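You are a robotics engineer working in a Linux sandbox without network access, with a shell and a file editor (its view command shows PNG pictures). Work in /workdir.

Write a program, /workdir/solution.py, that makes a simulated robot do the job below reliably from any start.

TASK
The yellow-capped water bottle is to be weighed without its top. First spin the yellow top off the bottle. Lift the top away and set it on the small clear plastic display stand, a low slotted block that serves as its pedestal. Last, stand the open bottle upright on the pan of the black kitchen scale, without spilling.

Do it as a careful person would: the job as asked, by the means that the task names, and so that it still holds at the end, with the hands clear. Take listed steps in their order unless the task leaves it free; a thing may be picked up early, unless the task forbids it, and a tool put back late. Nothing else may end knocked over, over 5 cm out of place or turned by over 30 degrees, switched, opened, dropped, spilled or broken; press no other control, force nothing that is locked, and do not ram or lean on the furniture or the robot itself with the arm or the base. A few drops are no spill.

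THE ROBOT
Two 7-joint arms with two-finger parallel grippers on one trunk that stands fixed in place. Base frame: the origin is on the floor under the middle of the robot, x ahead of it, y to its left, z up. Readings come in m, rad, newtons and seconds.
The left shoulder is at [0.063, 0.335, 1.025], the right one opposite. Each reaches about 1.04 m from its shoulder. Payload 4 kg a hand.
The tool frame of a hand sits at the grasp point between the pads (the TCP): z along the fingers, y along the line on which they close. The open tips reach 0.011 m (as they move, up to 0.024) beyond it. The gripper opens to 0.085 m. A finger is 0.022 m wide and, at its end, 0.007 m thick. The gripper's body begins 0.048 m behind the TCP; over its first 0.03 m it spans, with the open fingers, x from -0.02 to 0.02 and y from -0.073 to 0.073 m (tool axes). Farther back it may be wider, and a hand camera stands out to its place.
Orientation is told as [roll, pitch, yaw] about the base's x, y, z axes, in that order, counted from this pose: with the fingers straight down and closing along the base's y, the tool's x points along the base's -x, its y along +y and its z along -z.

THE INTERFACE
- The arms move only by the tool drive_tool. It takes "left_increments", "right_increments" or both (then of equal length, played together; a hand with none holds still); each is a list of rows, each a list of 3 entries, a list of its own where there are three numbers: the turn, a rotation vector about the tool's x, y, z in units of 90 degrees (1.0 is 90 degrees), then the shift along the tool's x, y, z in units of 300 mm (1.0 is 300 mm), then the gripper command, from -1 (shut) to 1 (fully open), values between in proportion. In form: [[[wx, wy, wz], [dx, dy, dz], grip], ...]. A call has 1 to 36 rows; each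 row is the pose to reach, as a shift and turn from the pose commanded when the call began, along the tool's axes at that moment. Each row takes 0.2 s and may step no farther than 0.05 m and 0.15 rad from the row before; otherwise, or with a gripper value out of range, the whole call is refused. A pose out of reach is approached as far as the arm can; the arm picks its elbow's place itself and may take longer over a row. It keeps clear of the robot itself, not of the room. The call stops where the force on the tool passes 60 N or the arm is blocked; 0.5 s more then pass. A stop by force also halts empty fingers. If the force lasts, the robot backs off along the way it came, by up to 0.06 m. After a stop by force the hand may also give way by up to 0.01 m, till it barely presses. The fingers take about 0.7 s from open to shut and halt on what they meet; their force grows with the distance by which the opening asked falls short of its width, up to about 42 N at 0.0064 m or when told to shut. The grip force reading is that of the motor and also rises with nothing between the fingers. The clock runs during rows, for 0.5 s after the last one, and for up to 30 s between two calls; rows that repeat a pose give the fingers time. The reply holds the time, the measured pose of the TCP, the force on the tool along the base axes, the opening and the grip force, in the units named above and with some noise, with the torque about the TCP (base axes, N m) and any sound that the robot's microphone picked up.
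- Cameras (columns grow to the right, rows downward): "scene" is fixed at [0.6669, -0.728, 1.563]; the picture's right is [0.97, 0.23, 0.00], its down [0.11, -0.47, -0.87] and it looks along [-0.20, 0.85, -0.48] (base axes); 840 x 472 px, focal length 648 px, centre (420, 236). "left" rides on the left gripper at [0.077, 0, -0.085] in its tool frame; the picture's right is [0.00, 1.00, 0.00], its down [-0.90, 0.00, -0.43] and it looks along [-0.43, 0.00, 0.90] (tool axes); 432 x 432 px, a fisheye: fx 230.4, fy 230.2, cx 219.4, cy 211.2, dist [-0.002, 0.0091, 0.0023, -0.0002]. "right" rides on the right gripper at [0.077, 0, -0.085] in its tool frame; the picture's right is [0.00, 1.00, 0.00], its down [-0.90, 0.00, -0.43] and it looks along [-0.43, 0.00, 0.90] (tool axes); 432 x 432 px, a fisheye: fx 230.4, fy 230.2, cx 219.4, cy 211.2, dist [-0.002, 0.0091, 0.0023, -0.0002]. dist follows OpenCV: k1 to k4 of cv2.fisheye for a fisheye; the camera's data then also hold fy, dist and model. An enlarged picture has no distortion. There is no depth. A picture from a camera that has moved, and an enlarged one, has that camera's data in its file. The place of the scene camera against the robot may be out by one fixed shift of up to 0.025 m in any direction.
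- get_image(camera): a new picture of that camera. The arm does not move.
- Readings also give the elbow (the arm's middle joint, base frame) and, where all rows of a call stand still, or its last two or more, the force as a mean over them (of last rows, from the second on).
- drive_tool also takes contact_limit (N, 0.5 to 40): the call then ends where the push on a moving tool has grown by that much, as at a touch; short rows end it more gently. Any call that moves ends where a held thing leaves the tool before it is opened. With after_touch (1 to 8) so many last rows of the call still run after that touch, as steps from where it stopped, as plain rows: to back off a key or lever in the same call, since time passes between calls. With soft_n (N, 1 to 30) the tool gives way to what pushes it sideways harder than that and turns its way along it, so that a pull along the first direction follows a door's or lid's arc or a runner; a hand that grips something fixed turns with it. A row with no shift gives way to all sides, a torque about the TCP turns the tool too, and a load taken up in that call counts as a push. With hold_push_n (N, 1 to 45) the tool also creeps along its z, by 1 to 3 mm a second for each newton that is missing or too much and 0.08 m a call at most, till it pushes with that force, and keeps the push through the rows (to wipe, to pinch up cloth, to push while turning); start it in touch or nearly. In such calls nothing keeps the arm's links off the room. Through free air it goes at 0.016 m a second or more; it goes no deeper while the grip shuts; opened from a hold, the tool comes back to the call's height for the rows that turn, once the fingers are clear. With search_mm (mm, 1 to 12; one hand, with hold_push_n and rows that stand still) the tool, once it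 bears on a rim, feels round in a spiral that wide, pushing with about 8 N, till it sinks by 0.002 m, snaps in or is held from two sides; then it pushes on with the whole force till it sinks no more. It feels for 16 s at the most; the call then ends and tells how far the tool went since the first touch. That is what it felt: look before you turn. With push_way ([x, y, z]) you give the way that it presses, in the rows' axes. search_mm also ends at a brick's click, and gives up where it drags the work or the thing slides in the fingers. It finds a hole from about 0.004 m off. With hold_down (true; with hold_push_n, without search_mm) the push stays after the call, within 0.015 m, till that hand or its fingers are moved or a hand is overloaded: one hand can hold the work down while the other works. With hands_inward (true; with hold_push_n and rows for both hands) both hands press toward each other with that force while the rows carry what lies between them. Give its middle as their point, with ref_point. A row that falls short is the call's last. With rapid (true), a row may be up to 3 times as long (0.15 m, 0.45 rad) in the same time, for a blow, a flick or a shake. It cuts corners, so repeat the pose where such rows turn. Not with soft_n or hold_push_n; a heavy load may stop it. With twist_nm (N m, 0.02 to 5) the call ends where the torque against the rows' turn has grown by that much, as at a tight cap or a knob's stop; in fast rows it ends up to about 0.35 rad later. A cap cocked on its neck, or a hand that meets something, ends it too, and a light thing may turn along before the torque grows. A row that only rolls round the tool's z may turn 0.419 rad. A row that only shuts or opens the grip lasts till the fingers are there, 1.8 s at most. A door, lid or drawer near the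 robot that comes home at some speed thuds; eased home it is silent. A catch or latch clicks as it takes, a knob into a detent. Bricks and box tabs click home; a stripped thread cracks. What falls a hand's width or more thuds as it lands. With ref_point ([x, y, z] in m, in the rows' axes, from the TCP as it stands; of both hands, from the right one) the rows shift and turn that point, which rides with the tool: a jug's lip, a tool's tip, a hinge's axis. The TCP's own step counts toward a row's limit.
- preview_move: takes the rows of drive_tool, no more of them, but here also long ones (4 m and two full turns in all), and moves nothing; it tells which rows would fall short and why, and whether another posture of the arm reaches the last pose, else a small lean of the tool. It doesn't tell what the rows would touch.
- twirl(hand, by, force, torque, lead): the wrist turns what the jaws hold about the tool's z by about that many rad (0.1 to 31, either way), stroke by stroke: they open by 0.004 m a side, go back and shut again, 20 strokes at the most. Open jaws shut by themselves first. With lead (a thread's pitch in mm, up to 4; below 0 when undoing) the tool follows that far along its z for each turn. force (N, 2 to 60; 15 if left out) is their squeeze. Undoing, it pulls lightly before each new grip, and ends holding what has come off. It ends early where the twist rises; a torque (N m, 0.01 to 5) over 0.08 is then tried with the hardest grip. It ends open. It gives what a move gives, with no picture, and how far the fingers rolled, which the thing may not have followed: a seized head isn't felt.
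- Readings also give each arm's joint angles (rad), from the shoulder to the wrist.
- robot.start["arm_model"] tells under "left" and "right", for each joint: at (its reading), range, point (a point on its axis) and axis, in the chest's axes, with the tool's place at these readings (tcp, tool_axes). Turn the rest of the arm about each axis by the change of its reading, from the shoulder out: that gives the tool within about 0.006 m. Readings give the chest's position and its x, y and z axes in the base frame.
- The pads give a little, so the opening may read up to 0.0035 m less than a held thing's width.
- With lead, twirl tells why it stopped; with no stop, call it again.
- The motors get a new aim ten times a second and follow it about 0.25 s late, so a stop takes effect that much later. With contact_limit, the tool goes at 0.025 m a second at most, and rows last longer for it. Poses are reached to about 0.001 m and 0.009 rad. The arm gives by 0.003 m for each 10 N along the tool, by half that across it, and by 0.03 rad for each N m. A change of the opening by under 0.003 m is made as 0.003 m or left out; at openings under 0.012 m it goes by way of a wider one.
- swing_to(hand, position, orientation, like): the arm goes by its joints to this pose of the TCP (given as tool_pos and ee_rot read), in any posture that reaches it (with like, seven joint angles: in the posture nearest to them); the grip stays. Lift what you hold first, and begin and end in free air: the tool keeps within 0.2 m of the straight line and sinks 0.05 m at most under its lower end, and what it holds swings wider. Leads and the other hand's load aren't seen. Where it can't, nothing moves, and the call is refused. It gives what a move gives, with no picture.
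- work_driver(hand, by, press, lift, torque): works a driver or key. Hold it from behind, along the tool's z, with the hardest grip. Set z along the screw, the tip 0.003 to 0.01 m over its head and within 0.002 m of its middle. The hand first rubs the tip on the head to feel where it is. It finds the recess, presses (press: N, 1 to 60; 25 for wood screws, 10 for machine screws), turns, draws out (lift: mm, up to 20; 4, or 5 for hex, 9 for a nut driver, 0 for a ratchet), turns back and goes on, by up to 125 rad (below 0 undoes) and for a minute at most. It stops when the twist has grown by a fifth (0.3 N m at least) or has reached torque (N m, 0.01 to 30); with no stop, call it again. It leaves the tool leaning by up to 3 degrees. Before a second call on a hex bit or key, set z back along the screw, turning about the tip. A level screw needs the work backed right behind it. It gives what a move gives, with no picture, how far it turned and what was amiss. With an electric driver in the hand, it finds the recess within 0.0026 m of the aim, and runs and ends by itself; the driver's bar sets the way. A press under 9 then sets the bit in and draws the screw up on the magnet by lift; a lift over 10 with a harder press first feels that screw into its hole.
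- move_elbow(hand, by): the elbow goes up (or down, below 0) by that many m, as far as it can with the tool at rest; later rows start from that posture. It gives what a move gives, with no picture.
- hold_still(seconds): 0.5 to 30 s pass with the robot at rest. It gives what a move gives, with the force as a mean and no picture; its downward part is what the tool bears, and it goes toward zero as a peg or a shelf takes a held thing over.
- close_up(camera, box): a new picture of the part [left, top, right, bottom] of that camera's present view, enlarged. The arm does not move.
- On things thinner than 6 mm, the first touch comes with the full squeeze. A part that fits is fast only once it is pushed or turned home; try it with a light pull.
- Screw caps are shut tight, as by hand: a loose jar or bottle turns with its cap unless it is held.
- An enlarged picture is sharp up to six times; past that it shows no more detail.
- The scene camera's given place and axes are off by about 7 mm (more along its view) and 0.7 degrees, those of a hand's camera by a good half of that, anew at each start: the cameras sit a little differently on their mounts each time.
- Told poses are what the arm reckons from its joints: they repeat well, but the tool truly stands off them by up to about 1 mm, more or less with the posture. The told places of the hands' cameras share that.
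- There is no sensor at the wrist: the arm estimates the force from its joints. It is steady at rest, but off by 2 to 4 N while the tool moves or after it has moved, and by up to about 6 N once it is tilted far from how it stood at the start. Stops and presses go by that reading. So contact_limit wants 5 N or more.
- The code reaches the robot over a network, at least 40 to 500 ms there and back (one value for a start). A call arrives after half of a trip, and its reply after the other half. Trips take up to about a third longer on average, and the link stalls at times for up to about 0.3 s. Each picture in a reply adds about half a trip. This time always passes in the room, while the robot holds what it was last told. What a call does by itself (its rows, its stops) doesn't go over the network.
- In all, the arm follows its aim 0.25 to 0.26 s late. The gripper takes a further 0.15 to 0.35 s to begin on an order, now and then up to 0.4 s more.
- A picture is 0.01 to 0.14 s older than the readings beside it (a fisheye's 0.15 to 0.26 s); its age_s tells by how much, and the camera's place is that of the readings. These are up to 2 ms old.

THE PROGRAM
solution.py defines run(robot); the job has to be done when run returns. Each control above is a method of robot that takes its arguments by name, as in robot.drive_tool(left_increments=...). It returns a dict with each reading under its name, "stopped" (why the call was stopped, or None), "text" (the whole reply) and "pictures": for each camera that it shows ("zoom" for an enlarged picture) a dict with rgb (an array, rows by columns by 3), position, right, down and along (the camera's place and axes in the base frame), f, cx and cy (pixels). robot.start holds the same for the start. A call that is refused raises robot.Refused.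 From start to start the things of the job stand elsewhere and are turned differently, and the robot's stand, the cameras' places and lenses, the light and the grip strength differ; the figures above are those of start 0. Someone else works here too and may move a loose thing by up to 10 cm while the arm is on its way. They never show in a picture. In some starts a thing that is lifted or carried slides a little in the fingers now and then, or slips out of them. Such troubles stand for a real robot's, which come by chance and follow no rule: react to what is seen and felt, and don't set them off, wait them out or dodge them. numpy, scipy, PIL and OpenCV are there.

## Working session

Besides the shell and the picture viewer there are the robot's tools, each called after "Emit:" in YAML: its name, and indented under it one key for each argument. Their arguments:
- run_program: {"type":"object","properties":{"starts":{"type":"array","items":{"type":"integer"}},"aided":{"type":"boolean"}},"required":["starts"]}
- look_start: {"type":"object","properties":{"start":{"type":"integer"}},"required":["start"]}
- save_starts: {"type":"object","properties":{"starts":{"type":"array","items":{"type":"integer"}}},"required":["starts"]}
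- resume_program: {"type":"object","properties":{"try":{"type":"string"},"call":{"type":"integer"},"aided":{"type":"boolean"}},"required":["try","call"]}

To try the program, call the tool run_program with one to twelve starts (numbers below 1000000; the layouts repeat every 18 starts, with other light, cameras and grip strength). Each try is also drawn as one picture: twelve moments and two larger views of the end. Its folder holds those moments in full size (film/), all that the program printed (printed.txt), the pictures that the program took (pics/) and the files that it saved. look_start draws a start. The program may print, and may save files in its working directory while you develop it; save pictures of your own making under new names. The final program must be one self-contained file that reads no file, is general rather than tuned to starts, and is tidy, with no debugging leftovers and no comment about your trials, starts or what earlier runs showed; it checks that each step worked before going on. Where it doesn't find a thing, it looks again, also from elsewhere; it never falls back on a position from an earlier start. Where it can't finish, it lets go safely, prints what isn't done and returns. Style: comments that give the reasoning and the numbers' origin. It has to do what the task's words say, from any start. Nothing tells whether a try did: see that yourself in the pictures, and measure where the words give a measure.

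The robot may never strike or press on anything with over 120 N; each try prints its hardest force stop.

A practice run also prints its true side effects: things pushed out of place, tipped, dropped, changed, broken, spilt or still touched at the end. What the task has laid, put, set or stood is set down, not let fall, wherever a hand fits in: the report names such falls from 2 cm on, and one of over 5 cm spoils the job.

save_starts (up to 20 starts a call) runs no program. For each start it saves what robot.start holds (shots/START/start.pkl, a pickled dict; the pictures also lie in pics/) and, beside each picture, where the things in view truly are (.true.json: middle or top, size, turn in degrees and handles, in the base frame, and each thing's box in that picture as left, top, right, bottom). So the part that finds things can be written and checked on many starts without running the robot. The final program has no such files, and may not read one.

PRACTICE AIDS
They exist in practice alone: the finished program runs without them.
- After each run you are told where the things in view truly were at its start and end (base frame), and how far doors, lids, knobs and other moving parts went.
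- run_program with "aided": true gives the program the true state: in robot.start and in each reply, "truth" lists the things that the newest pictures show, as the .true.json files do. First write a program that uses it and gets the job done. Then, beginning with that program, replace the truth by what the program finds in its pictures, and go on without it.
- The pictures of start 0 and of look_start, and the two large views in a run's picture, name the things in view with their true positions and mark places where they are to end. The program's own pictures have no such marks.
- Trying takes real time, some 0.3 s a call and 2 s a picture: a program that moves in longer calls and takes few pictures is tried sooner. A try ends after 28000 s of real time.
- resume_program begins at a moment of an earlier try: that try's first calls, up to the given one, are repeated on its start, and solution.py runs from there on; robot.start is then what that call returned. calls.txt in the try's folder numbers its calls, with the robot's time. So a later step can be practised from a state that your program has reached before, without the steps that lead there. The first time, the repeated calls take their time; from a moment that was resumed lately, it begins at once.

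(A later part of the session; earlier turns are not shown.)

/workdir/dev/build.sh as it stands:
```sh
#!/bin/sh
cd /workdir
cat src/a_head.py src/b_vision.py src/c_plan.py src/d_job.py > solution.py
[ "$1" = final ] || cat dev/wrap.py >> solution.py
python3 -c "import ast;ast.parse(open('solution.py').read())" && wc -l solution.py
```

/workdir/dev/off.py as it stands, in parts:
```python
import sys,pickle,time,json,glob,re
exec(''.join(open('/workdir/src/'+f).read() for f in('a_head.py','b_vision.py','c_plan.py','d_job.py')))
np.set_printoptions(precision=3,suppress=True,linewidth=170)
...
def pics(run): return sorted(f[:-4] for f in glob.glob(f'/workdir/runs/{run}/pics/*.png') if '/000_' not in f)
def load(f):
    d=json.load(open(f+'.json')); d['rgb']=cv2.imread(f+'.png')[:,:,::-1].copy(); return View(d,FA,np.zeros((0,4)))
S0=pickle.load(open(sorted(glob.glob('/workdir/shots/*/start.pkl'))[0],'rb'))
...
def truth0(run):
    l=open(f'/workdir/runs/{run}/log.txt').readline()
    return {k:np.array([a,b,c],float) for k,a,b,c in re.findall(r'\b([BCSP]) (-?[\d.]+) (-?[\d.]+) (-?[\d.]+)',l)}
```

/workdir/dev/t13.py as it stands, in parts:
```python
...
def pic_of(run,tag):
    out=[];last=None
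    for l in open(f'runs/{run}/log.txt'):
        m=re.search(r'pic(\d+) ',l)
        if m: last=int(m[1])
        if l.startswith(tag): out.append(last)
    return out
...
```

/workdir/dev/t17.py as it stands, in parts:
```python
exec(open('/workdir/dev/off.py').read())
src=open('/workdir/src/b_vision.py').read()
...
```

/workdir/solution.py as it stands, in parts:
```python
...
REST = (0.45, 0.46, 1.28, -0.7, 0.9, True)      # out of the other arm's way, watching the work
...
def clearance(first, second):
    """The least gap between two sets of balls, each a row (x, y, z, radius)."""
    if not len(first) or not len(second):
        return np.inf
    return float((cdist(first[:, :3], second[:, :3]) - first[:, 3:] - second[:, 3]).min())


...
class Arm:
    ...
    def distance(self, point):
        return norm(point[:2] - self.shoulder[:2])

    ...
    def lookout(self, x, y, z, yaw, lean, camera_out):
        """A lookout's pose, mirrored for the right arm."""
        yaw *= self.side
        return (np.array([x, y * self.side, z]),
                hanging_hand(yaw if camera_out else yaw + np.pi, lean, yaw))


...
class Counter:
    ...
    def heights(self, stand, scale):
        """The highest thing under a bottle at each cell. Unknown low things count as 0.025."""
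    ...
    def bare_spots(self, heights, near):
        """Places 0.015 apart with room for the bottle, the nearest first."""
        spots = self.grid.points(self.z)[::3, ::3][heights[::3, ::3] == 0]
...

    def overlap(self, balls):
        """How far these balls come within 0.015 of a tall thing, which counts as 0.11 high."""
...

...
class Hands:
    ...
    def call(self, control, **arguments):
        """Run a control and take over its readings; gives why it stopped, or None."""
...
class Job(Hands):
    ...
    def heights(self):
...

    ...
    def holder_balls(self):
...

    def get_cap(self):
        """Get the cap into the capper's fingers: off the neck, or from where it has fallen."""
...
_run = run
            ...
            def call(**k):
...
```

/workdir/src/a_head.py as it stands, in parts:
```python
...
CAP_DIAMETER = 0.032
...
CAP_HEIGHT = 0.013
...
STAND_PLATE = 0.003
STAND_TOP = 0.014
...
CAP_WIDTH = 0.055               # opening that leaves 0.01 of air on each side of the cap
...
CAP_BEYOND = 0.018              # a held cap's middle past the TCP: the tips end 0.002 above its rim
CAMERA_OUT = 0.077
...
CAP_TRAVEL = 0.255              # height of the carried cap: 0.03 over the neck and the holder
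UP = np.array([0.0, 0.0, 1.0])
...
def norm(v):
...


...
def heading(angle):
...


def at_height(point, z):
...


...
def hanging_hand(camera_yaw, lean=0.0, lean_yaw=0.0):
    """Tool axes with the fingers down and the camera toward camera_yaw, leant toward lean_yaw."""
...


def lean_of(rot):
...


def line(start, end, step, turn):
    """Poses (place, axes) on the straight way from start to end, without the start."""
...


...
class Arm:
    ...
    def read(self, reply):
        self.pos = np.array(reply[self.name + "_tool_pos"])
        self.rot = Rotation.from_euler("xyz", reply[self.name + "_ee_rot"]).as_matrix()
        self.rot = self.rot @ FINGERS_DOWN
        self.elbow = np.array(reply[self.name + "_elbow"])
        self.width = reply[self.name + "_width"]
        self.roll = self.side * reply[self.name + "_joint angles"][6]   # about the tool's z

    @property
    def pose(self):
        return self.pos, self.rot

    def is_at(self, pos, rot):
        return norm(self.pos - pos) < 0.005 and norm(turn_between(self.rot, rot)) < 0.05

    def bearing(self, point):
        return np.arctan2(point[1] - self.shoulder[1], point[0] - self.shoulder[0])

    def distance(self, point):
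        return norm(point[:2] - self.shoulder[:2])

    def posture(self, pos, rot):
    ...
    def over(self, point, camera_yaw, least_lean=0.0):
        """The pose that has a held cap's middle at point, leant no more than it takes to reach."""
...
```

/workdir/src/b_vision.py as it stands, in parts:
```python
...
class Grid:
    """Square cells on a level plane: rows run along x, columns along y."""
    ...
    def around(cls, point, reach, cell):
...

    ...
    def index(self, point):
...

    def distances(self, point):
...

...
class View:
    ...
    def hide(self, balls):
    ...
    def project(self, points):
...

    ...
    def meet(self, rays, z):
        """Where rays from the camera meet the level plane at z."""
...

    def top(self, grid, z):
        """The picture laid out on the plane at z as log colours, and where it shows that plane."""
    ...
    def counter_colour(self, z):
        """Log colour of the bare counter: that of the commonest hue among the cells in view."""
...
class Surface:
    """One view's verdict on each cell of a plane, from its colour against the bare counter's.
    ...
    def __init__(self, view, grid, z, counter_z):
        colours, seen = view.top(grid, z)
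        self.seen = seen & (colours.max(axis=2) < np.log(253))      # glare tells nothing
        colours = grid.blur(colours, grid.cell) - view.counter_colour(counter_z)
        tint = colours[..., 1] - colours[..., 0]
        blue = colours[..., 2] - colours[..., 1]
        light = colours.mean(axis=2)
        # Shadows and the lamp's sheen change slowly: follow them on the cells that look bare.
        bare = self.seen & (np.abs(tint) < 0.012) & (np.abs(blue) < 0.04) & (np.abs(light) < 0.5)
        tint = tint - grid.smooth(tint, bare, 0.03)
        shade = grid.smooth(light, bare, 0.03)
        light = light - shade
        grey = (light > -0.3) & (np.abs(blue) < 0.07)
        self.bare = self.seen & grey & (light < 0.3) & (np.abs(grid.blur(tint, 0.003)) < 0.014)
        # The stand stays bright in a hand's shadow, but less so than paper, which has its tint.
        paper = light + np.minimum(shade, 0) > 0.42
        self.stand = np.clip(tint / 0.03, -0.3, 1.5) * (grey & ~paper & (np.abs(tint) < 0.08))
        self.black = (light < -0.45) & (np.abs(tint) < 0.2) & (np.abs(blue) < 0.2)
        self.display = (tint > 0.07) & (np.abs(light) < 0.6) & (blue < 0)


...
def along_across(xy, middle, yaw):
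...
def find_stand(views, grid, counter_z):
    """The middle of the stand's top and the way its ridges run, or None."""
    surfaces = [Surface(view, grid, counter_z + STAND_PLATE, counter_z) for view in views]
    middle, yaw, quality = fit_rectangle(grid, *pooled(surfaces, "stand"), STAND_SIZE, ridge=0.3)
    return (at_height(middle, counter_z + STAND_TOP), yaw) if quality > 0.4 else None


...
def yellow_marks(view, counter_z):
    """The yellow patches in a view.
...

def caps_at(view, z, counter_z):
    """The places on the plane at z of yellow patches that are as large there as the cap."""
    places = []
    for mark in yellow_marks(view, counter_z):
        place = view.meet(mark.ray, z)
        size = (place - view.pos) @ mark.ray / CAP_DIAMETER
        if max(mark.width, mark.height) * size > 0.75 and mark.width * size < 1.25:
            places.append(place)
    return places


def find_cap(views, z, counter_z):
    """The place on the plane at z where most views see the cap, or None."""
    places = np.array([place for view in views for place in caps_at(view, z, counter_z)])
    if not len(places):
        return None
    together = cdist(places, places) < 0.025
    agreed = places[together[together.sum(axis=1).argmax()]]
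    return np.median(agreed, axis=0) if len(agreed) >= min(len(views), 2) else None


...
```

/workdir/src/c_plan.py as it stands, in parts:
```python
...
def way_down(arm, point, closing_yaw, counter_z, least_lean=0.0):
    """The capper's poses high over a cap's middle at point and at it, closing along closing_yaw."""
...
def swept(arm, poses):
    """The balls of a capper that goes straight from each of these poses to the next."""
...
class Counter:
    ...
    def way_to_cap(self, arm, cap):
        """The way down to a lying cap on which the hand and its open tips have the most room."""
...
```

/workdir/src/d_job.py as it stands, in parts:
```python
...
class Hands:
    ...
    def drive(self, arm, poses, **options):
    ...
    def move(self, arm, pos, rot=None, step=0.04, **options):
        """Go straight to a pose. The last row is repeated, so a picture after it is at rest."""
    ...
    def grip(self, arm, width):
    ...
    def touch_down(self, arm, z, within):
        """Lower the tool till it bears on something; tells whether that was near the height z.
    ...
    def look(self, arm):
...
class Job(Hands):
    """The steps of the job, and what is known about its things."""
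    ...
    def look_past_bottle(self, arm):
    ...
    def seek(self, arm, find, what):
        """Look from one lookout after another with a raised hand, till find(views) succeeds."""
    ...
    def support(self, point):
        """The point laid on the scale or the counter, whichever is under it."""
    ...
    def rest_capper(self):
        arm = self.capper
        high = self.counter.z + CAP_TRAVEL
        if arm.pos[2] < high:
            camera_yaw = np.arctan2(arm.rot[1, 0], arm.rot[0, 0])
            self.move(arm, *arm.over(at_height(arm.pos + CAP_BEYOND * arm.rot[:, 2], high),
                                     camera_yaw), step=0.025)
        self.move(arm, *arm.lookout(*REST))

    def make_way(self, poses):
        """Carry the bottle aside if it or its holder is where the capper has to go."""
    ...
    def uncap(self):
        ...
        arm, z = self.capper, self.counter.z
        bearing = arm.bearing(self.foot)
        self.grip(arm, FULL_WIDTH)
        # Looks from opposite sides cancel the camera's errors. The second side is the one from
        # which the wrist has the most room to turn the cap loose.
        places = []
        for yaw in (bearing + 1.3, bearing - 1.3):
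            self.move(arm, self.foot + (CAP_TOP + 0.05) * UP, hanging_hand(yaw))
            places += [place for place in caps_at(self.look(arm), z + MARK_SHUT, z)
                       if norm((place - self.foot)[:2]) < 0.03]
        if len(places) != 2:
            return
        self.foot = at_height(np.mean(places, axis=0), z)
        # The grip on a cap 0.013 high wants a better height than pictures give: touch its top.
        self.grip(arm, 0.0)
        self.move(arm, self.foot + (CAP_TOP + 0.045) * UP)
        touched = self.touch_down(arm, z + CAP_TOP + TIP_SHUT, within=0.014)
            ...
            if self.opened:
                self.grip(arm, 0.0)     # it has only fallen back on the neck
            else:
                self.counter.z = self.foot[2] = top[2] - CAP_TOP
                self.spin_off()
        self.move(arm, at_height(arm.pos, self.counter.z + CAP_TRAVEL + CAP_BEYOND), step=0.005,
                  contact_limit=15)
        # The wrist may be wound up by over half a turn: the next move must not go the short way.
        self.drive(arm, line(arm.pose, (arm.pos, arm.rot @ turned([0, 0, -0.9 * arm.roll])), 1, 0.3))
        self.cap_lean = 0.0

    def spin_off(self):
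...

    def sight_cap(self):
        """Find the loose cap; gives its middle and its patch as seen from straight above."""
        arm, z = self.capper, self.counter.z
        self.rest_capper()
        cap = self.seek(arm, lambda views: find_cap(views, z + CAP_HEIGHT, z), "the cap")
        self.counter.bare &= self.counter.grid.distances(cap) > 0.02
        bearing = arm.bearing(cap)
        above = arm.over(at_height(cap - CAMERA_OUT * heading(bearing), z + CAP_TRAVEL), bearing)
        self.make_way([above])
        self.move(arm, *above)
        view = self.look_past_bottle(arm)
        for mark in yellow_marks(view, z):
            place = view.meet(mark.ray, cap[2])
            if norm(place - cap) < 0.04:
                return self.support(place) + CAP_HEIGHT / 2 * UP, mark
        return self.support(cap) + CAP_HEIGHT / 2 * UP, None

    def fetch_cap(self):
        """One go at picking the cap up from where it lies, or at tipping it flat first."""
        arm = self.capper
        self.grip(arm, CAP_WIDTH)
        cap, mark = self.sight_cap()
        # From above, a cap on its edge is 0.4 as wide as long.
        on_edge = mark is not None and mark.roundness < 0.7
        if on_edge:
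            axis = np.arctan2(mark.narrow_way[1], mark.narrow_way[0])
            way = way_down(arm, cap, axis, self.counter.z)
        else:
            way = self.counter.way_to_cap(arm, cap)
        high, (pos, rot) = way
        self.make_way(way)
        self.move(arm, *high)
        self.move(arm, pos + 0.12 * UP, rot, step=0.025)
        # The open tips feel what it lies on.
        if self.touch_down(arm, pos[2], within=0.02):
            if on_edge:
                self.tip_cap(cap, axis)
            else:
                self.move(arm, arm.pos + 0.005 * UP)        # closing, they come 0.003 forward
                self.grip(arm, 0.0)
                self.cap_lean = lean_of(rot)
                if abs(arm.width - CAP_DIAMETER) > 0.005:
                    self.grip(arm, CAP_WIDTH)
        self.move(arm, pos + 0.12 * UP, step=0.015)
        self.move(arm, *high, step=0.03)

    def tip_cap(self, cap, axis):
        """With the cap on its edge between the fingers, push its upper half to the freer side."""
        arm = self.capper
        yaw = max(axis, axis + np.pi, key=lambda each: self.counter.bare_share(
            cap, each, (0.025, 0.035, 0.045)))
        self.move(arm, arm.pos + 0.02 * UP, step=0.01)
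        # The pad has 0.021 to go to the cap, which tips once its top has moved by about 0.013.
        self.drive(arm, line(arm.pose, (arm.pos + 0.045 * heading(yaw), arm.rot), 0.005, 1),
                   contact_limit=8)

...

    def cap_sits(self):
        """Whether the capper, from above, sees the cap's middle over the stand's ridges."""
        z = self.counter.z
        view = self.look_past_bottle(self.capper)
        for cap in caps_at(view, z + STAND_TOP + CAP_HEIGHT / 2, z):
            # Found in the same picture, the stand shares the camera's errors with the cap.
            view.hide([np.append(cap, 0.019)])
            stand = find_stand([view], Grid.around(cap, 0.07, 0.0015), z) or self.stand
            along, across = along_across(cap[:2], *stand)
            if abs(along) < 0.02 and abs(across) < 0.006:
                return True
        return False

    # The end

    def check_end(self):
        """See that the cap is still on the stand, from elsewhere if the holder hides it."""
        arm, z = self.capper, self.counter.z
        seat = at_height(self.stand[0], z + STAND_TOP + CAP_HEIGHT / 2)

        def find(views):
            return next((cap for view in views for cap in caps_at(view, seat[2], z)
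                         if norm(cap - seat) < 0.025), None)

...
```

```bash
cd /workdir; for s in 36 37 41 43 44 47; do echo "== $s"; sed -n '/> spin_off/,$p' runs/011_start$s/log.txt | grep -E '^> drop|pic[0-9]+ s|^< sight_cap|^> tip_cap|^< cap_sits|^< stand_has_moved True|^! (fetch|set_cap|seek|make)|^> bring|reach|touch_down False|left the tool' | cut -c1-210 | sed 's/ w0.*q7 [-0-9.]*//' | head -36; done
```

```text
== 36
> drop 0.1654
   #48 pic16 s 
< sight_cap ([.5720 .2547 .9172] asp1.05 rnd0.94) 
! fetch_cap Trouble the right hand did not get to [0.57 0.25 1.05]: None
! set_cap Trouble the right hand did not get to [0.57 0.25 1.05]: None
== 37
> drop 0.1932
   #64 pic24 s 
< sight_cap ([.4454 .0642 .9170] asp1.00 rnd0.99) 
> drop 0.9014
   #86 pic29 s 
< sight_cap ([.4456 .0632 .9170] asp0.99 rnd0.99) 
> drop 0.6265
   #108 pic34 s B .405 -.280 1.017
< sight_cap ([.5272 .0752 .9170] asp1.02 rnd0.99) 
> drop 0.7532
   #130 pic39 s 
< sight_cap ([.4516 -.0019 .9170] asp0.96 rnd0.97) 
< stand_has_moved True stand ([.4397 .0632 .9245] 0.2265)
< cap_sits False 
< sight_cap ([.4394 .0619 .9170] asp1.02 rnd0.96) 
< stand_has_moved True stand ([.4389 .0620 .9245] -0.0557)
< cap_sits False 
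< sight_cap ([.4400 .0627 .9170] asp1.02 rnd0.97) 
< cap_sits False 
< sight_cap ([.4385 .0617 .9170] asp1.02 rnd0.99) 
< cap_sits False 
< sight_cap ([.4403 .0625 .9170] asp1.03 rnd0.97) 
< stand_has_moved True stand ([.4390 .0650 .9245] 2.7029)
< cap_sits False 
! set_cap Trouble the cap could not be set on the stand
== 41
> drop 0.7431
   #58 pic21 s C .569 .539 .016 t90
! seek Trouble the cap is nowhere to be seen
! fetch_cap Trouble the cap is nowhere to be seen
! set_cap Trouble the cap is nowhere to be seen
== 43
   #58 148s drive r [.5158 -.0464 1.1826] STOP stopped in row 12 (right hand): the held thing left the tool; the commanded pose is now the measured one heard: thud C .310 -.212 .760
> drop 0.2114
   #62 pic23 s 
! seek Trouble the cap is nowhere to be seen
! fetch_cap Trouble the cap is nowhere to be seen
! set_cap Trouble the cap is nowhere to be seen
== 44
> drop 0.8175
   #60 pic22 s 
< sight_cap ([.8593 -.0998 .9165] asp1.06 rnd0.95) 
! fetch_cap Trouble the right hand did not get to [ 0.85 -0.1   1.05]: None
! set_cap Trouble the right hand did not get to [ 0.85 -0.1   1.05]: None
== 47
> drop 0.9250
   #56 pic20 s 
< sight_cap ([.5048 .0764 .9169] asp1.04 rnd0.94) 
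> drop 0.1709
   #78 pic25 s 
< sight_cap ([.4585 .0634 .9169] asp1.00 rnd0.97) 
> drop 0.5767
   #100 pic30 s 
< sight_cap ([.4554 .0619 .9169] asp0.97 rnd0.96) 
> drop 0.7438
   #122 pic35 s 
< sight_cap ([.4566 .0646 .9169] asp0.99 rnd0.97) 
< touch_down False 
< cap_sits True 
> bring_bottle [.8437 -.0245 .9285] 0.1500
```

```bash
cd /workdir; for s in 36 44; do grep -A7 '< sight_cap' runs/011_start$s/log.txt | cut -c1-220; done; grep -A12 '> spin_off' runs/011_start43/log.txt | cut -c1-200; sed -n '/#13[1-9] /,/#190 /p' runs/011_start37/log.txt | grep -E ' S | C |cap_sits|stand_has|touch' | cut -c1-200 | sed 's/stopped in.*now l.\?.\?//' | head -50
```

```text
< sight_cap ([.5720 .2547 .9172] asp1.05 rnd0.94) 
> make_way (([.5650 .2466 1.1801] R) ([.5688 .2509 .9345] R))
   #59 151s drive r [.5650 .2471 1.1803] w0.0556 Fz1.4 q3 -0.2 q7 -0.0  
   #60 152s drive r [.5670 .2484 1.1038] w0.0556 Fz0.7 q3 -0.1 q7 0.0  right hand out of re: row 4 (row 4: joint 4 at its end (1 is at the shoulder); short by 0.007 m and 0.035 rad) 
   #61 153s drive r [.5665 .2476 1.0991] w0.0556 Fz0.9 q3 -0.1 q7 0.0  right hand out of re: row 1 (row 1: joint 4 at its end (1 is at the shoulder); short by 0.02 m and 0.07 rad) 
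! fetch_cap Trouble the right hand did not get to [0.57 0.25 1.05]: None
! get_cap Trouble the right hand did not get to [0.57 0.25 1.05]: None
! set_cap Trouble the right hand did not get to [0.57 0.25 1.05]: None
< sight_cap ([.8593 -.0998 .9165] asp1.06 rnd0.95) 
> make_way (([.8474 -.1033 1.1780] R) ([.8520 -.1019 .9328] R))
   #71 166s drive r [.8466 -.1031 1.1789] w0.0551 Fz-0.3 q3 -0.0 q7 0.0  
   #72 168s drive r [.8494 -.1026 1.1034] w0.0551 Fz-2.3 q3 0.0 q7 0.0  right hand out of re: row 4 (row 4: joint 4 at its end (1 is at the shoulder); short by 0.009 m and 0.035 rad) 
   #73 169s drive r [.8484 -.1029 1.0936] w0.0551 Fz-0.6 q3 0.0 q7 0.0  right hand out of re: row 1 (row 1: joint 4 at its end (1 is at the shoulder); short by 0.008 m and 0.035 rad) 
! fetch_cap Trouble the right hand did not get to [ 0.85 -0.1   1.05]: None
! get_cap Trouble the right hand did not get to [ 0.85 -0.1   1.05]: None
! set_cap Trouble the right hand did not get to [ 0.85 -0.1   1.05]: None
> spin_off
   #55 139s twirl r [.4502 -.2497 1.1457] w0.0313 Fz-0.2 q3 -0.6 q7 2.8 STOP it has come off its thread and is still held B .451 -.250 1.018 | C .450 -.250 1.129
   #56 142s drive r [.4501 -.2497 1.1841] w0.0313 Fz-0.1 q3 -0.6 q7 2.8  C .450 -.250 1.167
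   #57 145s drive r [.4500 -.2499 1.1840] w0.0313 Fz1.1 q3 0.9 q7 0.6  C .451 -.250 1.167 t1
> set_cap
> get_cap
> make_way (([.5164 -.0457 1.1832] R) ([.5173 -.0451 .9487] R))
   #58 148s drive r [.5158 -.0464 1.1826] w0.0000 Fz0.7 q3 1.1 q7 -1.0 STOP stopped in row 12 (right hand): the held thing left the tool; the commanded pose is now the measured one heard: thud C .310 
   #59 149s drive r [.5132 -.0400 .9949] w0.0000 Fz1.4 q3 1.1 q7 -0.8  heard: thud C .174 -.226 .006 t180
> drop 0.2114
   #60 151s drive r [.5132 -.0399 .9947] w0.0552 Fz1.6 q3 1.1 q7 -0.8  
   #61 152s hold_ r [.5132 -.0399 .9947] w0.0552 Fz1.4 q3 1.1 q7 -0.8  
   #62 pic23 s 
> touch_down r 0.9350
< touch_down True 
   #149 336s drive r [.4521 -.0015 .9356] w0.0311 Fz-1.2 q3 -0.1 q7 0.2  C .451 -.003 .917 t180
   #150 338s drive r [.4517 -.0017 1.0550] w0.0311 Fz-1.8 q3 -0.1 q7 0.2  B .406 -.280 1.017 | C .450 -.003 1.037 t180
   #151 340s drive r [.4514 -.0024 1.1830] w0.0311 Fz-3.7 q3 -0.1 q7 0.2  B .405 -.280 1.017 | C .451 -.003 1.165 t179
   #152 343s drive r [.4416 .0559 1.1835] w0.0311 Fz-0.4 q3 0.1 q7 -0.8  C .441 .057 1.165 t175
> stand_has_moved view
< stand_has_moved True stand ([.4397 .0632 .9245] 0.2265)
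   #154 346s drive r [.4385 .0622 1.1833] w0.0311 Fz-0.8 q3 0.1 q7 -0.6  B .405 -.280 1.017 | C .438 .063 1.165 t176
> stand_has_moved view
< stand_has_moved False stand ([.4397 .0632 .9245] 0.2265)
   #156 350s drive r [.4388 .0626 .9714] w0.0311 Fz-1.4 q3 0.1 q7 -0.5  B .406 -.280 1.017 | C .437 .062 .953 t180
> touch_down r 0.9490 0.0120
   #157 352s drive r [.4391 .0622 .9487] w0.0311 Fz-0.1 q3 0.1 q7 -0.5 STOP  .437 .062 .
< touch_down True 
   #158 354s drive r [.4392 .0622 .9486] w0.0549 Fz-1.0 q3 0.1 q7 -0.5  B .405 -.280 1.017 | C .437 .062 .930 t180
> cap_sits
< cap_sits False 
> touch_down r 0.9350
< touch_down True 
   #175 390s drive r [.4391 .0625 .9394] w0.0311 Fz-1.1 q3 0.1 q7 -1.2  C .439 .063 .931 t180
   #176 393s drive r [.4389 .0618 1.0549] w0.0311 Fz0.5 q3 0.1 q7 -1.2  C .439 .062 1.046 t180 | S .438 .062 .917
   #177 395s drive r [.4389 .0603 1.1837] w0.0311 Fz-1.5 q3 0.1 q7 -1.2  C .439 .061 1.175 t176
   #178 397s drive r [.4387 .0628 1.1829] w0.0311 Fz-1.2 q3 -0.1 q7 -0.6  B .406 -.280 1.017 | C .439 .063 1.174 t176
> stand_has_moved view
< stand_has_moved True stand ([.4389 .0620 .9245] -0.0557)
   #180 400s drive r [.4385 .0601 1.1828] w0.0311 Fz-1.5 q3 -0.0 q7 -0.9  B .406 -.280 1.017 | C .439 .061 1.174 t176
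> stand_has_moved view
< stand_has_moved False stand ([.4389 .0620 .9245] -0.0557)
   #182 404s drive r [.4385 .0621 .9716] w0.0311 Fz0.3 q3 -0.0 q7 -0.9  B .405 -.280 1.017 | C .438 .062 .963 t179
> touch_down r 0.9490 0.0150
   #183 407s drive r [.4390 .0623 .9394] w0.0311 Fz0.0 q3 -0.0 q7 -0.9 STOP stopped in row 11 (right hand): the force on the tool changed by as much as was asked; the commanded pose now  B .406 -.280 
< touch_down True 
   #184 408s drive r [.4391 .0623 .9394] w0.0549 Fz-0.9 q3 -0.0 q7 -0.9  B .405 -.280 1.017 | C .438 .062 .930 t180
> cap_sits
< cap_sits False 
```

```bash
cd /workdir; grep -B1 -A1 -E '> cap_sits|> stand_has_moved' runs/011_start37/log.txt | grep -o 'pic[0-9]* r' | tr '\n' ' '; cat > dev/t18.py <<'E'
exec(open('/workdir/dev/off.py').read())
run=sys.argv[1]; F=pics(run); ims=[]; L=open(f'/workdir/runs/{run}/log.txt').read().split('\n')
for i,l in enumerate(L):
    k=None
    if l.startswith('> cap_sits'): k=L[i+1]
    if l.startswith('> stand_has_moved'): k=L[i-1]
    if not k: continue
    n=int(re.search(r'pic(\d+)',k)[1]); v=load(F[n-1]); c=np.array(sys.argv[2:4],float)
    g=Grid.around(c,.07,.0007); col,seen=v.top(g,.913)
    im=(np.exp(col)-3).clip(0,255).astype(np.uint8)[::-1,::-1,::-1].copy(); cv2.putText(im,l[2:8]+str(n),(2,12),0,.4,(0,0,255))
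    s=Surface(v,g,.913,.91); ev=(np.clip(s.stand/1.5,0,1)*255).astype(np.uint8)[::-1,::-1]
    ims.append(np.vstack([im,np.dstack([ev]*3)]))
    print(l,n,[p for p in caps_at(v,.9305,.91)],find_stand([v],Grid.around(c,.1,.0015),.91))
cv2.imwrite('/workdir/dev/v.png',np.hstack(ims[:7]))
E
python3 dev/t18.py 011_start37 .439 .062
```

```text
pic46 r pic47 r pic48 r pic53 r pic54 r pic55 r pic60 r pic61 r pic66 r pic67 r pic72 r pic73 r pic74 r > stand_has_moved view 46 [] (array([0.433, 0.067, 0.924]), np.float64(0.23981730017532682))
> stand_has_moved view 47 [] (array([0.433, 0.066, 0.924]), np.float64(0.1817404727408553))
> cap_sits 48 [] None
> stand_has_moved view 53 [] (array([0.432, 0.064, 0.924]), np.float64(-0.05559540734943072))
> stand_has_moved view 54 [] (array([0.433, 0.067, 0.924]), np.float64(-0.05282908027302136))
> cap_sits 55 [] None
> stand_has_moved view 60 [] (array([0.432, 0.071, 0.924]), np.float64(-0.01958965857973572))
> cap_sits 61 [] None
> stand_has_moved view 66 [] (array([0.433, 0.067, 0.924]), np.float64(0.025815280613176932))
> cap_sits 67 [] None
> stand_has_moved view 72 [] (array([0.432, 0.069, 0.924]), np.float64(2.7144134349654685))
> stand_has_moved view 73 [] (array([0.433, 0.071, 0.924]), np.float64(2.7746077265024565))
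> cap_sits 74 [] None
```

View /workdir/dev/v.png

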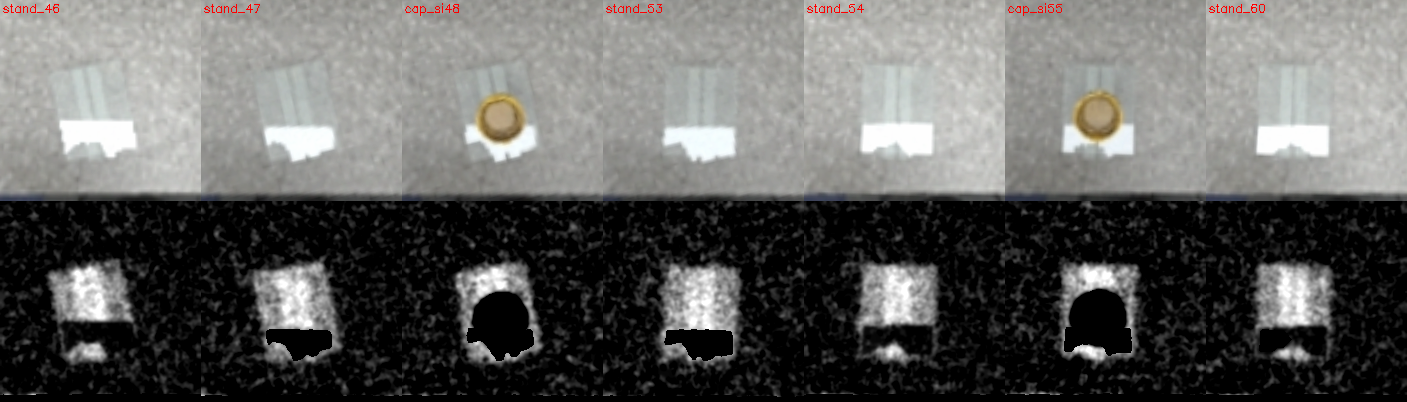

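```bash
cd /workdir; cat > dev/t19.py <<'E'
exec(open('/workdir/dev/off.py').read())
F=pics('011_start37'); ims=[]
for n in (41,42,43,48,49,50,51,55):
    v=load(F[n-1]); c=np.array([.451,-.002,.92]) if n<45 else np.array([.438,.062,.93])
    u=v.project(c).round().astype(int); b=v.counter_colour(.91)
    red, green, blue = np.moveaxis((v.rgb + 8.0) / np.exp(b - b.mean()), 2, 0)
    y=(green > 1.8 * blue) & (red > 0.95 * green) & (red < 1.46 * green)
    y2=(green > 1.5 * blue) & (red > 0.95 * green) & (red < 1.46 * green)
    sl=np.s_[max(u[1]-20,0):max(u[1]-20,0)+40,max(u[0]-20,0):max(u[0]-20,0)+40]
    if v.rgb[sl].shape!=(40,40,3): continue
    m=np.dstack([y2*90+y*165]*3).astype(np.uint8)
    ims.append(cv2.resize(np.vstack([v.rgb[sl][...,::-1],m[sl]]),None,fx=4,fy=4,interpolation=0))
    print(n,F[n-1][-9:],(green/blue)[u[1],u[0]].round(2),(red/green)[u[1],u[0]].round(2))
cv2.imwrite('/workdir/dev/v.png',np.hstack(ims))
E
python3 dev/t19.py
```

```text
41 161_right 3.62 1.26
42 163_right 0.99 1.0
43 166_right 1.02 0.97
48 189_right 1.23 1.12
50 194_right 3.56 1.29
51 197_right 2.07 1.21
55 217_right 1.23 1.11
```

View /workdir/dev/v.png

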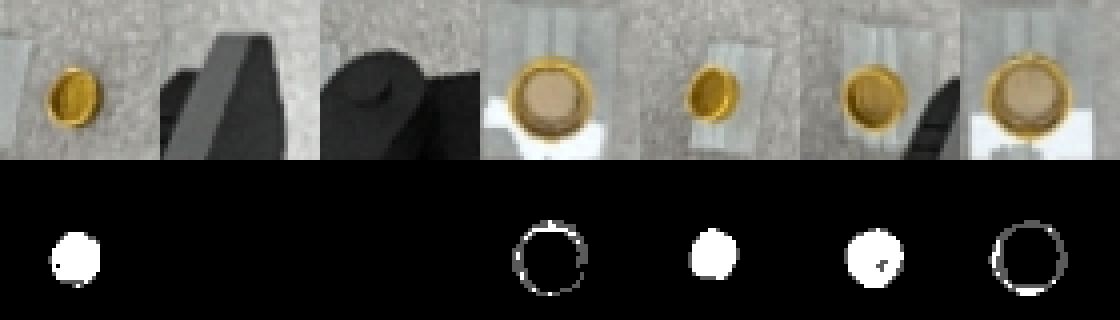

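```bash
cd /workdir; python3 - <<'E'
def sub(f,a,b):
    s=open(f).read(); assert s.count(a)==1,(f,a,s.count(a)); open(f,'w').write(s.replace(a,b))
def between(f,a,b,new):
    s=open(f).read(); i=s.index(a); j=s.index(b,i); open(f,'w').write(s[:i]+new+s[j:])
A,B,C,D=['src/'+x for x in('a_head.py','b_vision.py','c_plan.py','d_job.py')]
sub(B,'''        # The stand stays bright in a hand's shadow, but less so than paper, which has its tint.
        paper = light + np.minimum(shade, 0) > 0.42
        self.stand = np.clip(tint / 0.03, -0.3, 1.5) * (grey & ~paper & (np.abs(tint) < 0.08))
''','''        self.stand = np.clip(tint / 0.03, -0.3, 1.5) * (grey & (np.abs(tint) < 0.08))
        # The stand stays bright in a hand's shadow, but less so than paper, which has its tint.
        self.white = light + np.minimum(shade, 0) > 0.42
''')
sub(B,'''    surfaces = [Surface(view, grid, counter_z + STAND_PLATE, counter_z) for view in views]
''','''    surfaces = [Surface(view, grid, counter_z + STAND_PLATE, counter_z) for view in views]
    for surface in surfaces:
        surface.seen &= ~surface.white      # paper, or the lamp mirrored in the stand's plate
''')
sub(D,''' 1, 0.3))
        self.cap_lean = 0.0
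''',''' 1, 0.2))
        self.cap_lean = 0.0
''')
between(D,'    def sight_cap','    def fetch_cap','''    def look_down(self, point, camera_yaw):
        """Look with the capper's camera straight above point."""
        arm = self.capper
        pose = arm.over(at_height(point - CAMERA_OUT * heading(camera_yaw),
                                  self.counter.z + CAP_TRAVEL), camera_yaw)
        self.make_way([pose])
        self.move(arm, *pose)
        return self.look_past_bottle(arm)

    def sight_cap(self):
        """Find the loose cap; gives its middle, and the way of its axis if it is on its edge."""
        arm, z = self.capper, self.counter.z
        self.rest_capper()
        cap = self.seek(arm, lambda views: find_cap(views, z + CAP_HEIGHT, z), "the cap")
        self.counter.bare &= self.counter.grid.distances(cap) > 0.02
        view = self.look_down(cap, arm.bearing(cap))
        axis = None
        for place, mark in caps_at(view, cap[2], z):
            if norm(place - cap) < 0.04:
                cap = place
                if mark.roundness < 0.7:        # on its edge it is 0.4 as wide as long
                    axis = np.arctan2(mark.narrow_way[1], mark.narrow_way[0])
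        return self.support(cap) + CAP_HEIGHT / 2 * UP, axis

''')
between(D,'    def fetch_cap','    def tip_cap','''    def fetch_cap(self):
        """One go at picking the cap up from where it lies, or at tipping it flat first."""
        arm = self.capper
        self.grip(arm, CAP_WIDTH)
        cap, axis = self.sight_cap()
        high, (pos, rot) = way = (self.counter.way_to_cap(arm, cap) if axis is None else
                                  way_down(arm, cap, axis, self.counter.z))
        self.make_way(way)
        halfway = line(*way, 0.14, 1)[0]
        self.move(arm, *high)
        self.move(arm, *halfway, step=0.025)
        # From there on the hand may meet other things. Then its tips feel what the cap lies on.
        self.drive(arm, line(arm.pose, (pos + 0.025 * UP, rot), 0.005, 0.1), contact_limit=8)
        if self.touch_down(arm, pos[2], within=0.02):
            if axis is None:
                self.pinch_cap(STAND_PLATE * (norm(cap - self.stand[0]) < 0.07))
            else:
                self.tip_cap(cap, axis)
        self.move(arm, *halfway, step=0.015)
        self.move(arm, *high, step=0.03)

    def pinch_cap(self, step):
        """Close on the cap, with the tips 0.002 over a step beside it: they come 0.003 forward."""
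        arm = self.capper
        self.move(arm, arm.pos + (step + 0.005) * UP)
        self.grip(arm, 0.0)
        self.cap_lean = lean_of(arm.rot)
        if abs(arm.width - CAP_DIAMETER) > 0.005:
            self.grip(arm, CAP_WIDTH)

''')
between(D,'    def cap_sits','    # The end','''    def cap_sits(self):
        """Whether the cap's middle is over the ridges. The lamp's sheen can hide it from one look."""
        arm, z = self.capper, self.counter.z
        for second_look in (False, True):
            view = (self.look_down(self.stand[0], arm.camera_yaw) if second_look else
                    self.look_past_bottle(arm))
            for cap, _ in caps_at(view, z + STAND_TOP + CAP_HEIGHT / 2, z):
                # Found in the same picture, the stand shares the camera's errors with the cap.
                view.hide([np.append(cap, 0.019)])
                stand = find_stand([view], Grid.around(cap, 0.07, 0.0015), z) or self.stand
                along, across = along_across(cap[:2], *stand)
                if abs(along) < 0.02 and abs(across) < 0.006:
                    return True
        return False

''')
sub(D,'''            camera_yaw = np.arctan2(arm.rot[1, 0], arm.rot[0, 0])
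            self.move(arm, *arm.over(at_height(arm.pos + CAP_BEYOND * arm.rot[:, 2], high),
                                     camera_yaw), step=0.025)
''','''            self.move(arm, *arm.over(at_height(arm.pos + CAP_BEYOND * arm.rot[:, 2], high),
                                     arm.camera_yaw), step=0.025)
''')
sub(A,'''    def is_at(self''','''    @property
    def camera_yaw(self):
        """Of a hanging hand, leant or not."""
        return np.arctan2(self.rot[1, 0] + self.rot[0, 1], self.rot[0, 0] - self.rot[1, 1])

    def is_at(self''')
between(B,'def caps_at','def find_cap','''def caps_at(view, z, counter_z):
    """Each yellow patch that is as large as the cap on the plane at z, after its place there."""
    found = []
    for mark in yellow_marks(view, counter_z):
        place = view.meet(mark.ray, z)
        size = (place - view.pos) @ mark.ray / CAP_DIAMETER
        if max(mark.width, mark.height) * size > 0.75 and mark.width * size < 1.25:
            found.append((place, mark))
    return found


''')
sub(B,'for place in caps_at(view, z, counter_z)])','for place, _ in caps_at(view, z, counter_z)])')
sub(D,'[place for place in caps_at(self.look(arm)','[place for place, _ in caps_at(self.look(arm)')
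sub(D,'for view in views for cap in caps_at(','for view in views for cap, _ in caps_at(')
E
cat > dev/t20.py <<'E'
exec(open('/workdir/dev/off.py').read())
class R: start=S0
J=Job(R); a=J.arms[1]
for cy,l,ly in ((.3,0,0),(2,.8,.5),(-1,1.1,.7)):
    a.rot=hanging_hand(cy,l,ly); print(cy,round(a.camera_yaw,3),end='; ')
print()
for x in np.arange(.36,1.0,.06):
    o=[]
    for y in np.arange(-.6,.55,.08):
        c=np.array([x,y,.9165])
        try:
            w=way_down(a,c,a.bearing(c)+np.pi/2,.91); t='%.1f'%lean_of(w[1][1])
            try: swept(a,w)
            except Trouble: t='swp'
            try: a.over(at_height(c-CAMERA_OUT*heading(a.bearing(c)),.91+CAP_TRAVEL),a.bearing(c))
            except Trouble: t='lok'
        except Trouble: t=' - '
        o.append(t)
    print('%.2f'%x,*o)
# stand fit, survey and high looks
for d in sorted(glob.glob('/workdir/runs/009_*'))+sorted(glob.glob('/workdir/runs/011_*')):
    run=d.split('/')[-1]; F=pics(run); L=open(d+'/log.txt').read().split('\n'); T=truth0(run)
    for i,l in enumerate(L):
        if l.startswith('> stand_has_moved'):
            n=int(re.search(r'pic(\d+)',L[i-1])[1]); v=load(F[n-1]); s=find_stand([v],Grid.around(T['S'],.16,.0015),.91)
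            print(run,None if s is None else (((s[0]-T['S'])[:2]*1e3).round(0),round(np.degrees(s[1]))),end=' | '); break
E
timeout 500 python3 dev/t20.py
```

```text
0.3 0.3; 2 2.0; -1 -1.0; 
0.36 0.0 0.0 0.0 0.0 0.0 0.0 0.0 0.0 0.0 0.0 0.0 0.0 0.2 0.4 0.7
0.42 0.0 0.0 0.0 0.0 0.0 0.0 0.0 0.0 0.0 0.0 0.0 0.1 0.3 0.5 0.7
0.48 0.0 0.0 0.0 0.0 0.0 0.0 0.0 0.0 0.0 0.0 0.0 0.2 0.4 0.6 0.8
0.54 0.0 0.0 0.0 0.0 0.0 0.0 0.0 0.0 0.0 0.0 0.1 0.3 0.5 0.7  - 
0.60 0.0 0.0 0.0 0.0 0.0 0.0 0.0 0.0 0.0 0.1 0.2 0.4 0.6 0.8  - 
0.66 0.0 0.0 0.0 0.0 0.0 0.0 0.0 0.0 0.1 0.2 0.4 0.5 0.7  -   - 
0.72 0.1 0.0 0.0 0.0 0.0 0.0 0.0 0.1 0.2 0.3 0.5 0.7 0.8  -   - 
0.78 0.2 0.2 0.1 0.1 0.1 0.1 0.2 0.3 0.4 0.5 0.6 0.8  -   -   - 
0.84 0.4 0.3 0.3 0.3 0.3 0.3 0.4 0.4 0.5 0.7 0.8  -   -   -   - 
0.90 0.6 0.5 0.5 0.5 0.5 0.5 0.5 0.6 0.7 0.8  -   -   -   -   - 
0.96 0.8 0.7 0.7 0.6 0.6 0.7 0.7 0.8  -   -   -   -   -   -   - 
009_start18 (array([4., 4.]), 141) | 009_start19 (array([ 1., -3.]), -2) | 009_start22 (array([-1., -3.]), 47) | 009_start31 (array([1., 1.]), 174) | 009_start33 (array([2., 0.]), 95) | 009_start34 (array([ 2., -7.]), 124) | 009_start35 (array([-0., -0.]), 100) | 009_start38 (array([2., 1.]), 45) | 009_start39 (array([1., 5.]), 171) | 009_start42 (array([-3.,  0.]), 10) | 011_start37 (array([-8., 10.]), 13) | 011_start47 (array([ 5., -0.]), 119) | 
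```

```bash
cd /workdir; cat > dev/drop.py <<'E'

def run(robot, _run=run):
    # drop the cap in several ways, and let the job's own code fetch it
    rng = np.random.default_rng(int(robot.start["pictures"]["left"]["rgb"].sum()) % 1000)
    set_cap = Job.set_cap
    def dropping(self):
        arm = self.capper; z = self.counter.z
        for mode in MODES:
            self.get_cap()
            if mode == "neck":
                self.move(arm, *arm.over(self.foot + 0.235 * UP, arm.bearing(self.foot)))
                self.drop(mode); self.move(arm, arm.pos + 0.02 * UP); continue
            spots = self.counter.bare_spots(self.heights(), self.foot)
            for _ in range(300):
                spot = spots[rng.integers(len(spots))]; b = arm.bearing(spot); r = arm.distance(spot)
                if spot[0] < 0.5 or spot[0] > 0.88 or abs(spot[1]) > 0.35 or not (0.78 < r < 0.88 if mode == "far" else 0.55 < r < 0.72): continue
                try:
                    way = way_down(arm, spot + 0.02 * UP, b + np.pi / 2, z)
                    if mode == "edge":
                        rot = hanging_hand(b, 1.4, b); way = [(spot + 0.26 * UP, hanging_hand(b, 0.8, b)), (spot + 0.06 * UP, rot)]
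                    if mode == "far": way[1] = (way[1][0] + 0.0 * UP, way[1][1])
                    balls = swept(arm, way)
                except Trouble: continue
                if clearance(self.holder_balls(), balls) > 0.02 and self.counter.overlap(balls) == 0: break
            else: continue
            self.move(arm, *way[0]); self.move(arm, *way[1]); self.drop(mode); self.move(arm, *way[0])
            if mode == "edge": self.move(arm, *arm.lookout(*REST))
        set_cap(self)
    def drop(self, h):
        self.grip(self.capper, CAP_WIDTH); self.call("hold_still", seconds=1)
        self.robot.get_image(camera="scene")
    Job.set_cap = dropping; Job.drop = drop
    _run(robot)
MODES = ["edge", "neck", "edge", "far"]
E
dev/build.sh; cat dev/drop.py >> solution.py
cat > dev/dsum.sh <<'E'
for d in /workdir/runs/$1_*; do echo "== $(basename $d)"; sed -n '/> spin_off/,$p' $d/log.txt | grep -E '^> drop|pic[0-9]+ s|^< sight_cap|^> tip_cap|^> pinch|^> uncap|^< cap_sits|^< stand_has_moved True|^! (work)|^> bring|reach|touch_down False|left the tool|Error| S ' | cut -c1-210 | sed 's/ w0.*q7 [-0-9.]*//; s/stopped in.*pose//' | tr '\n' ' ' | sed 's/  */ /g; s/> drop/\n> drop/g' | cut -c1-700; echo; done
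E
```

```text
1497 solution.py
```

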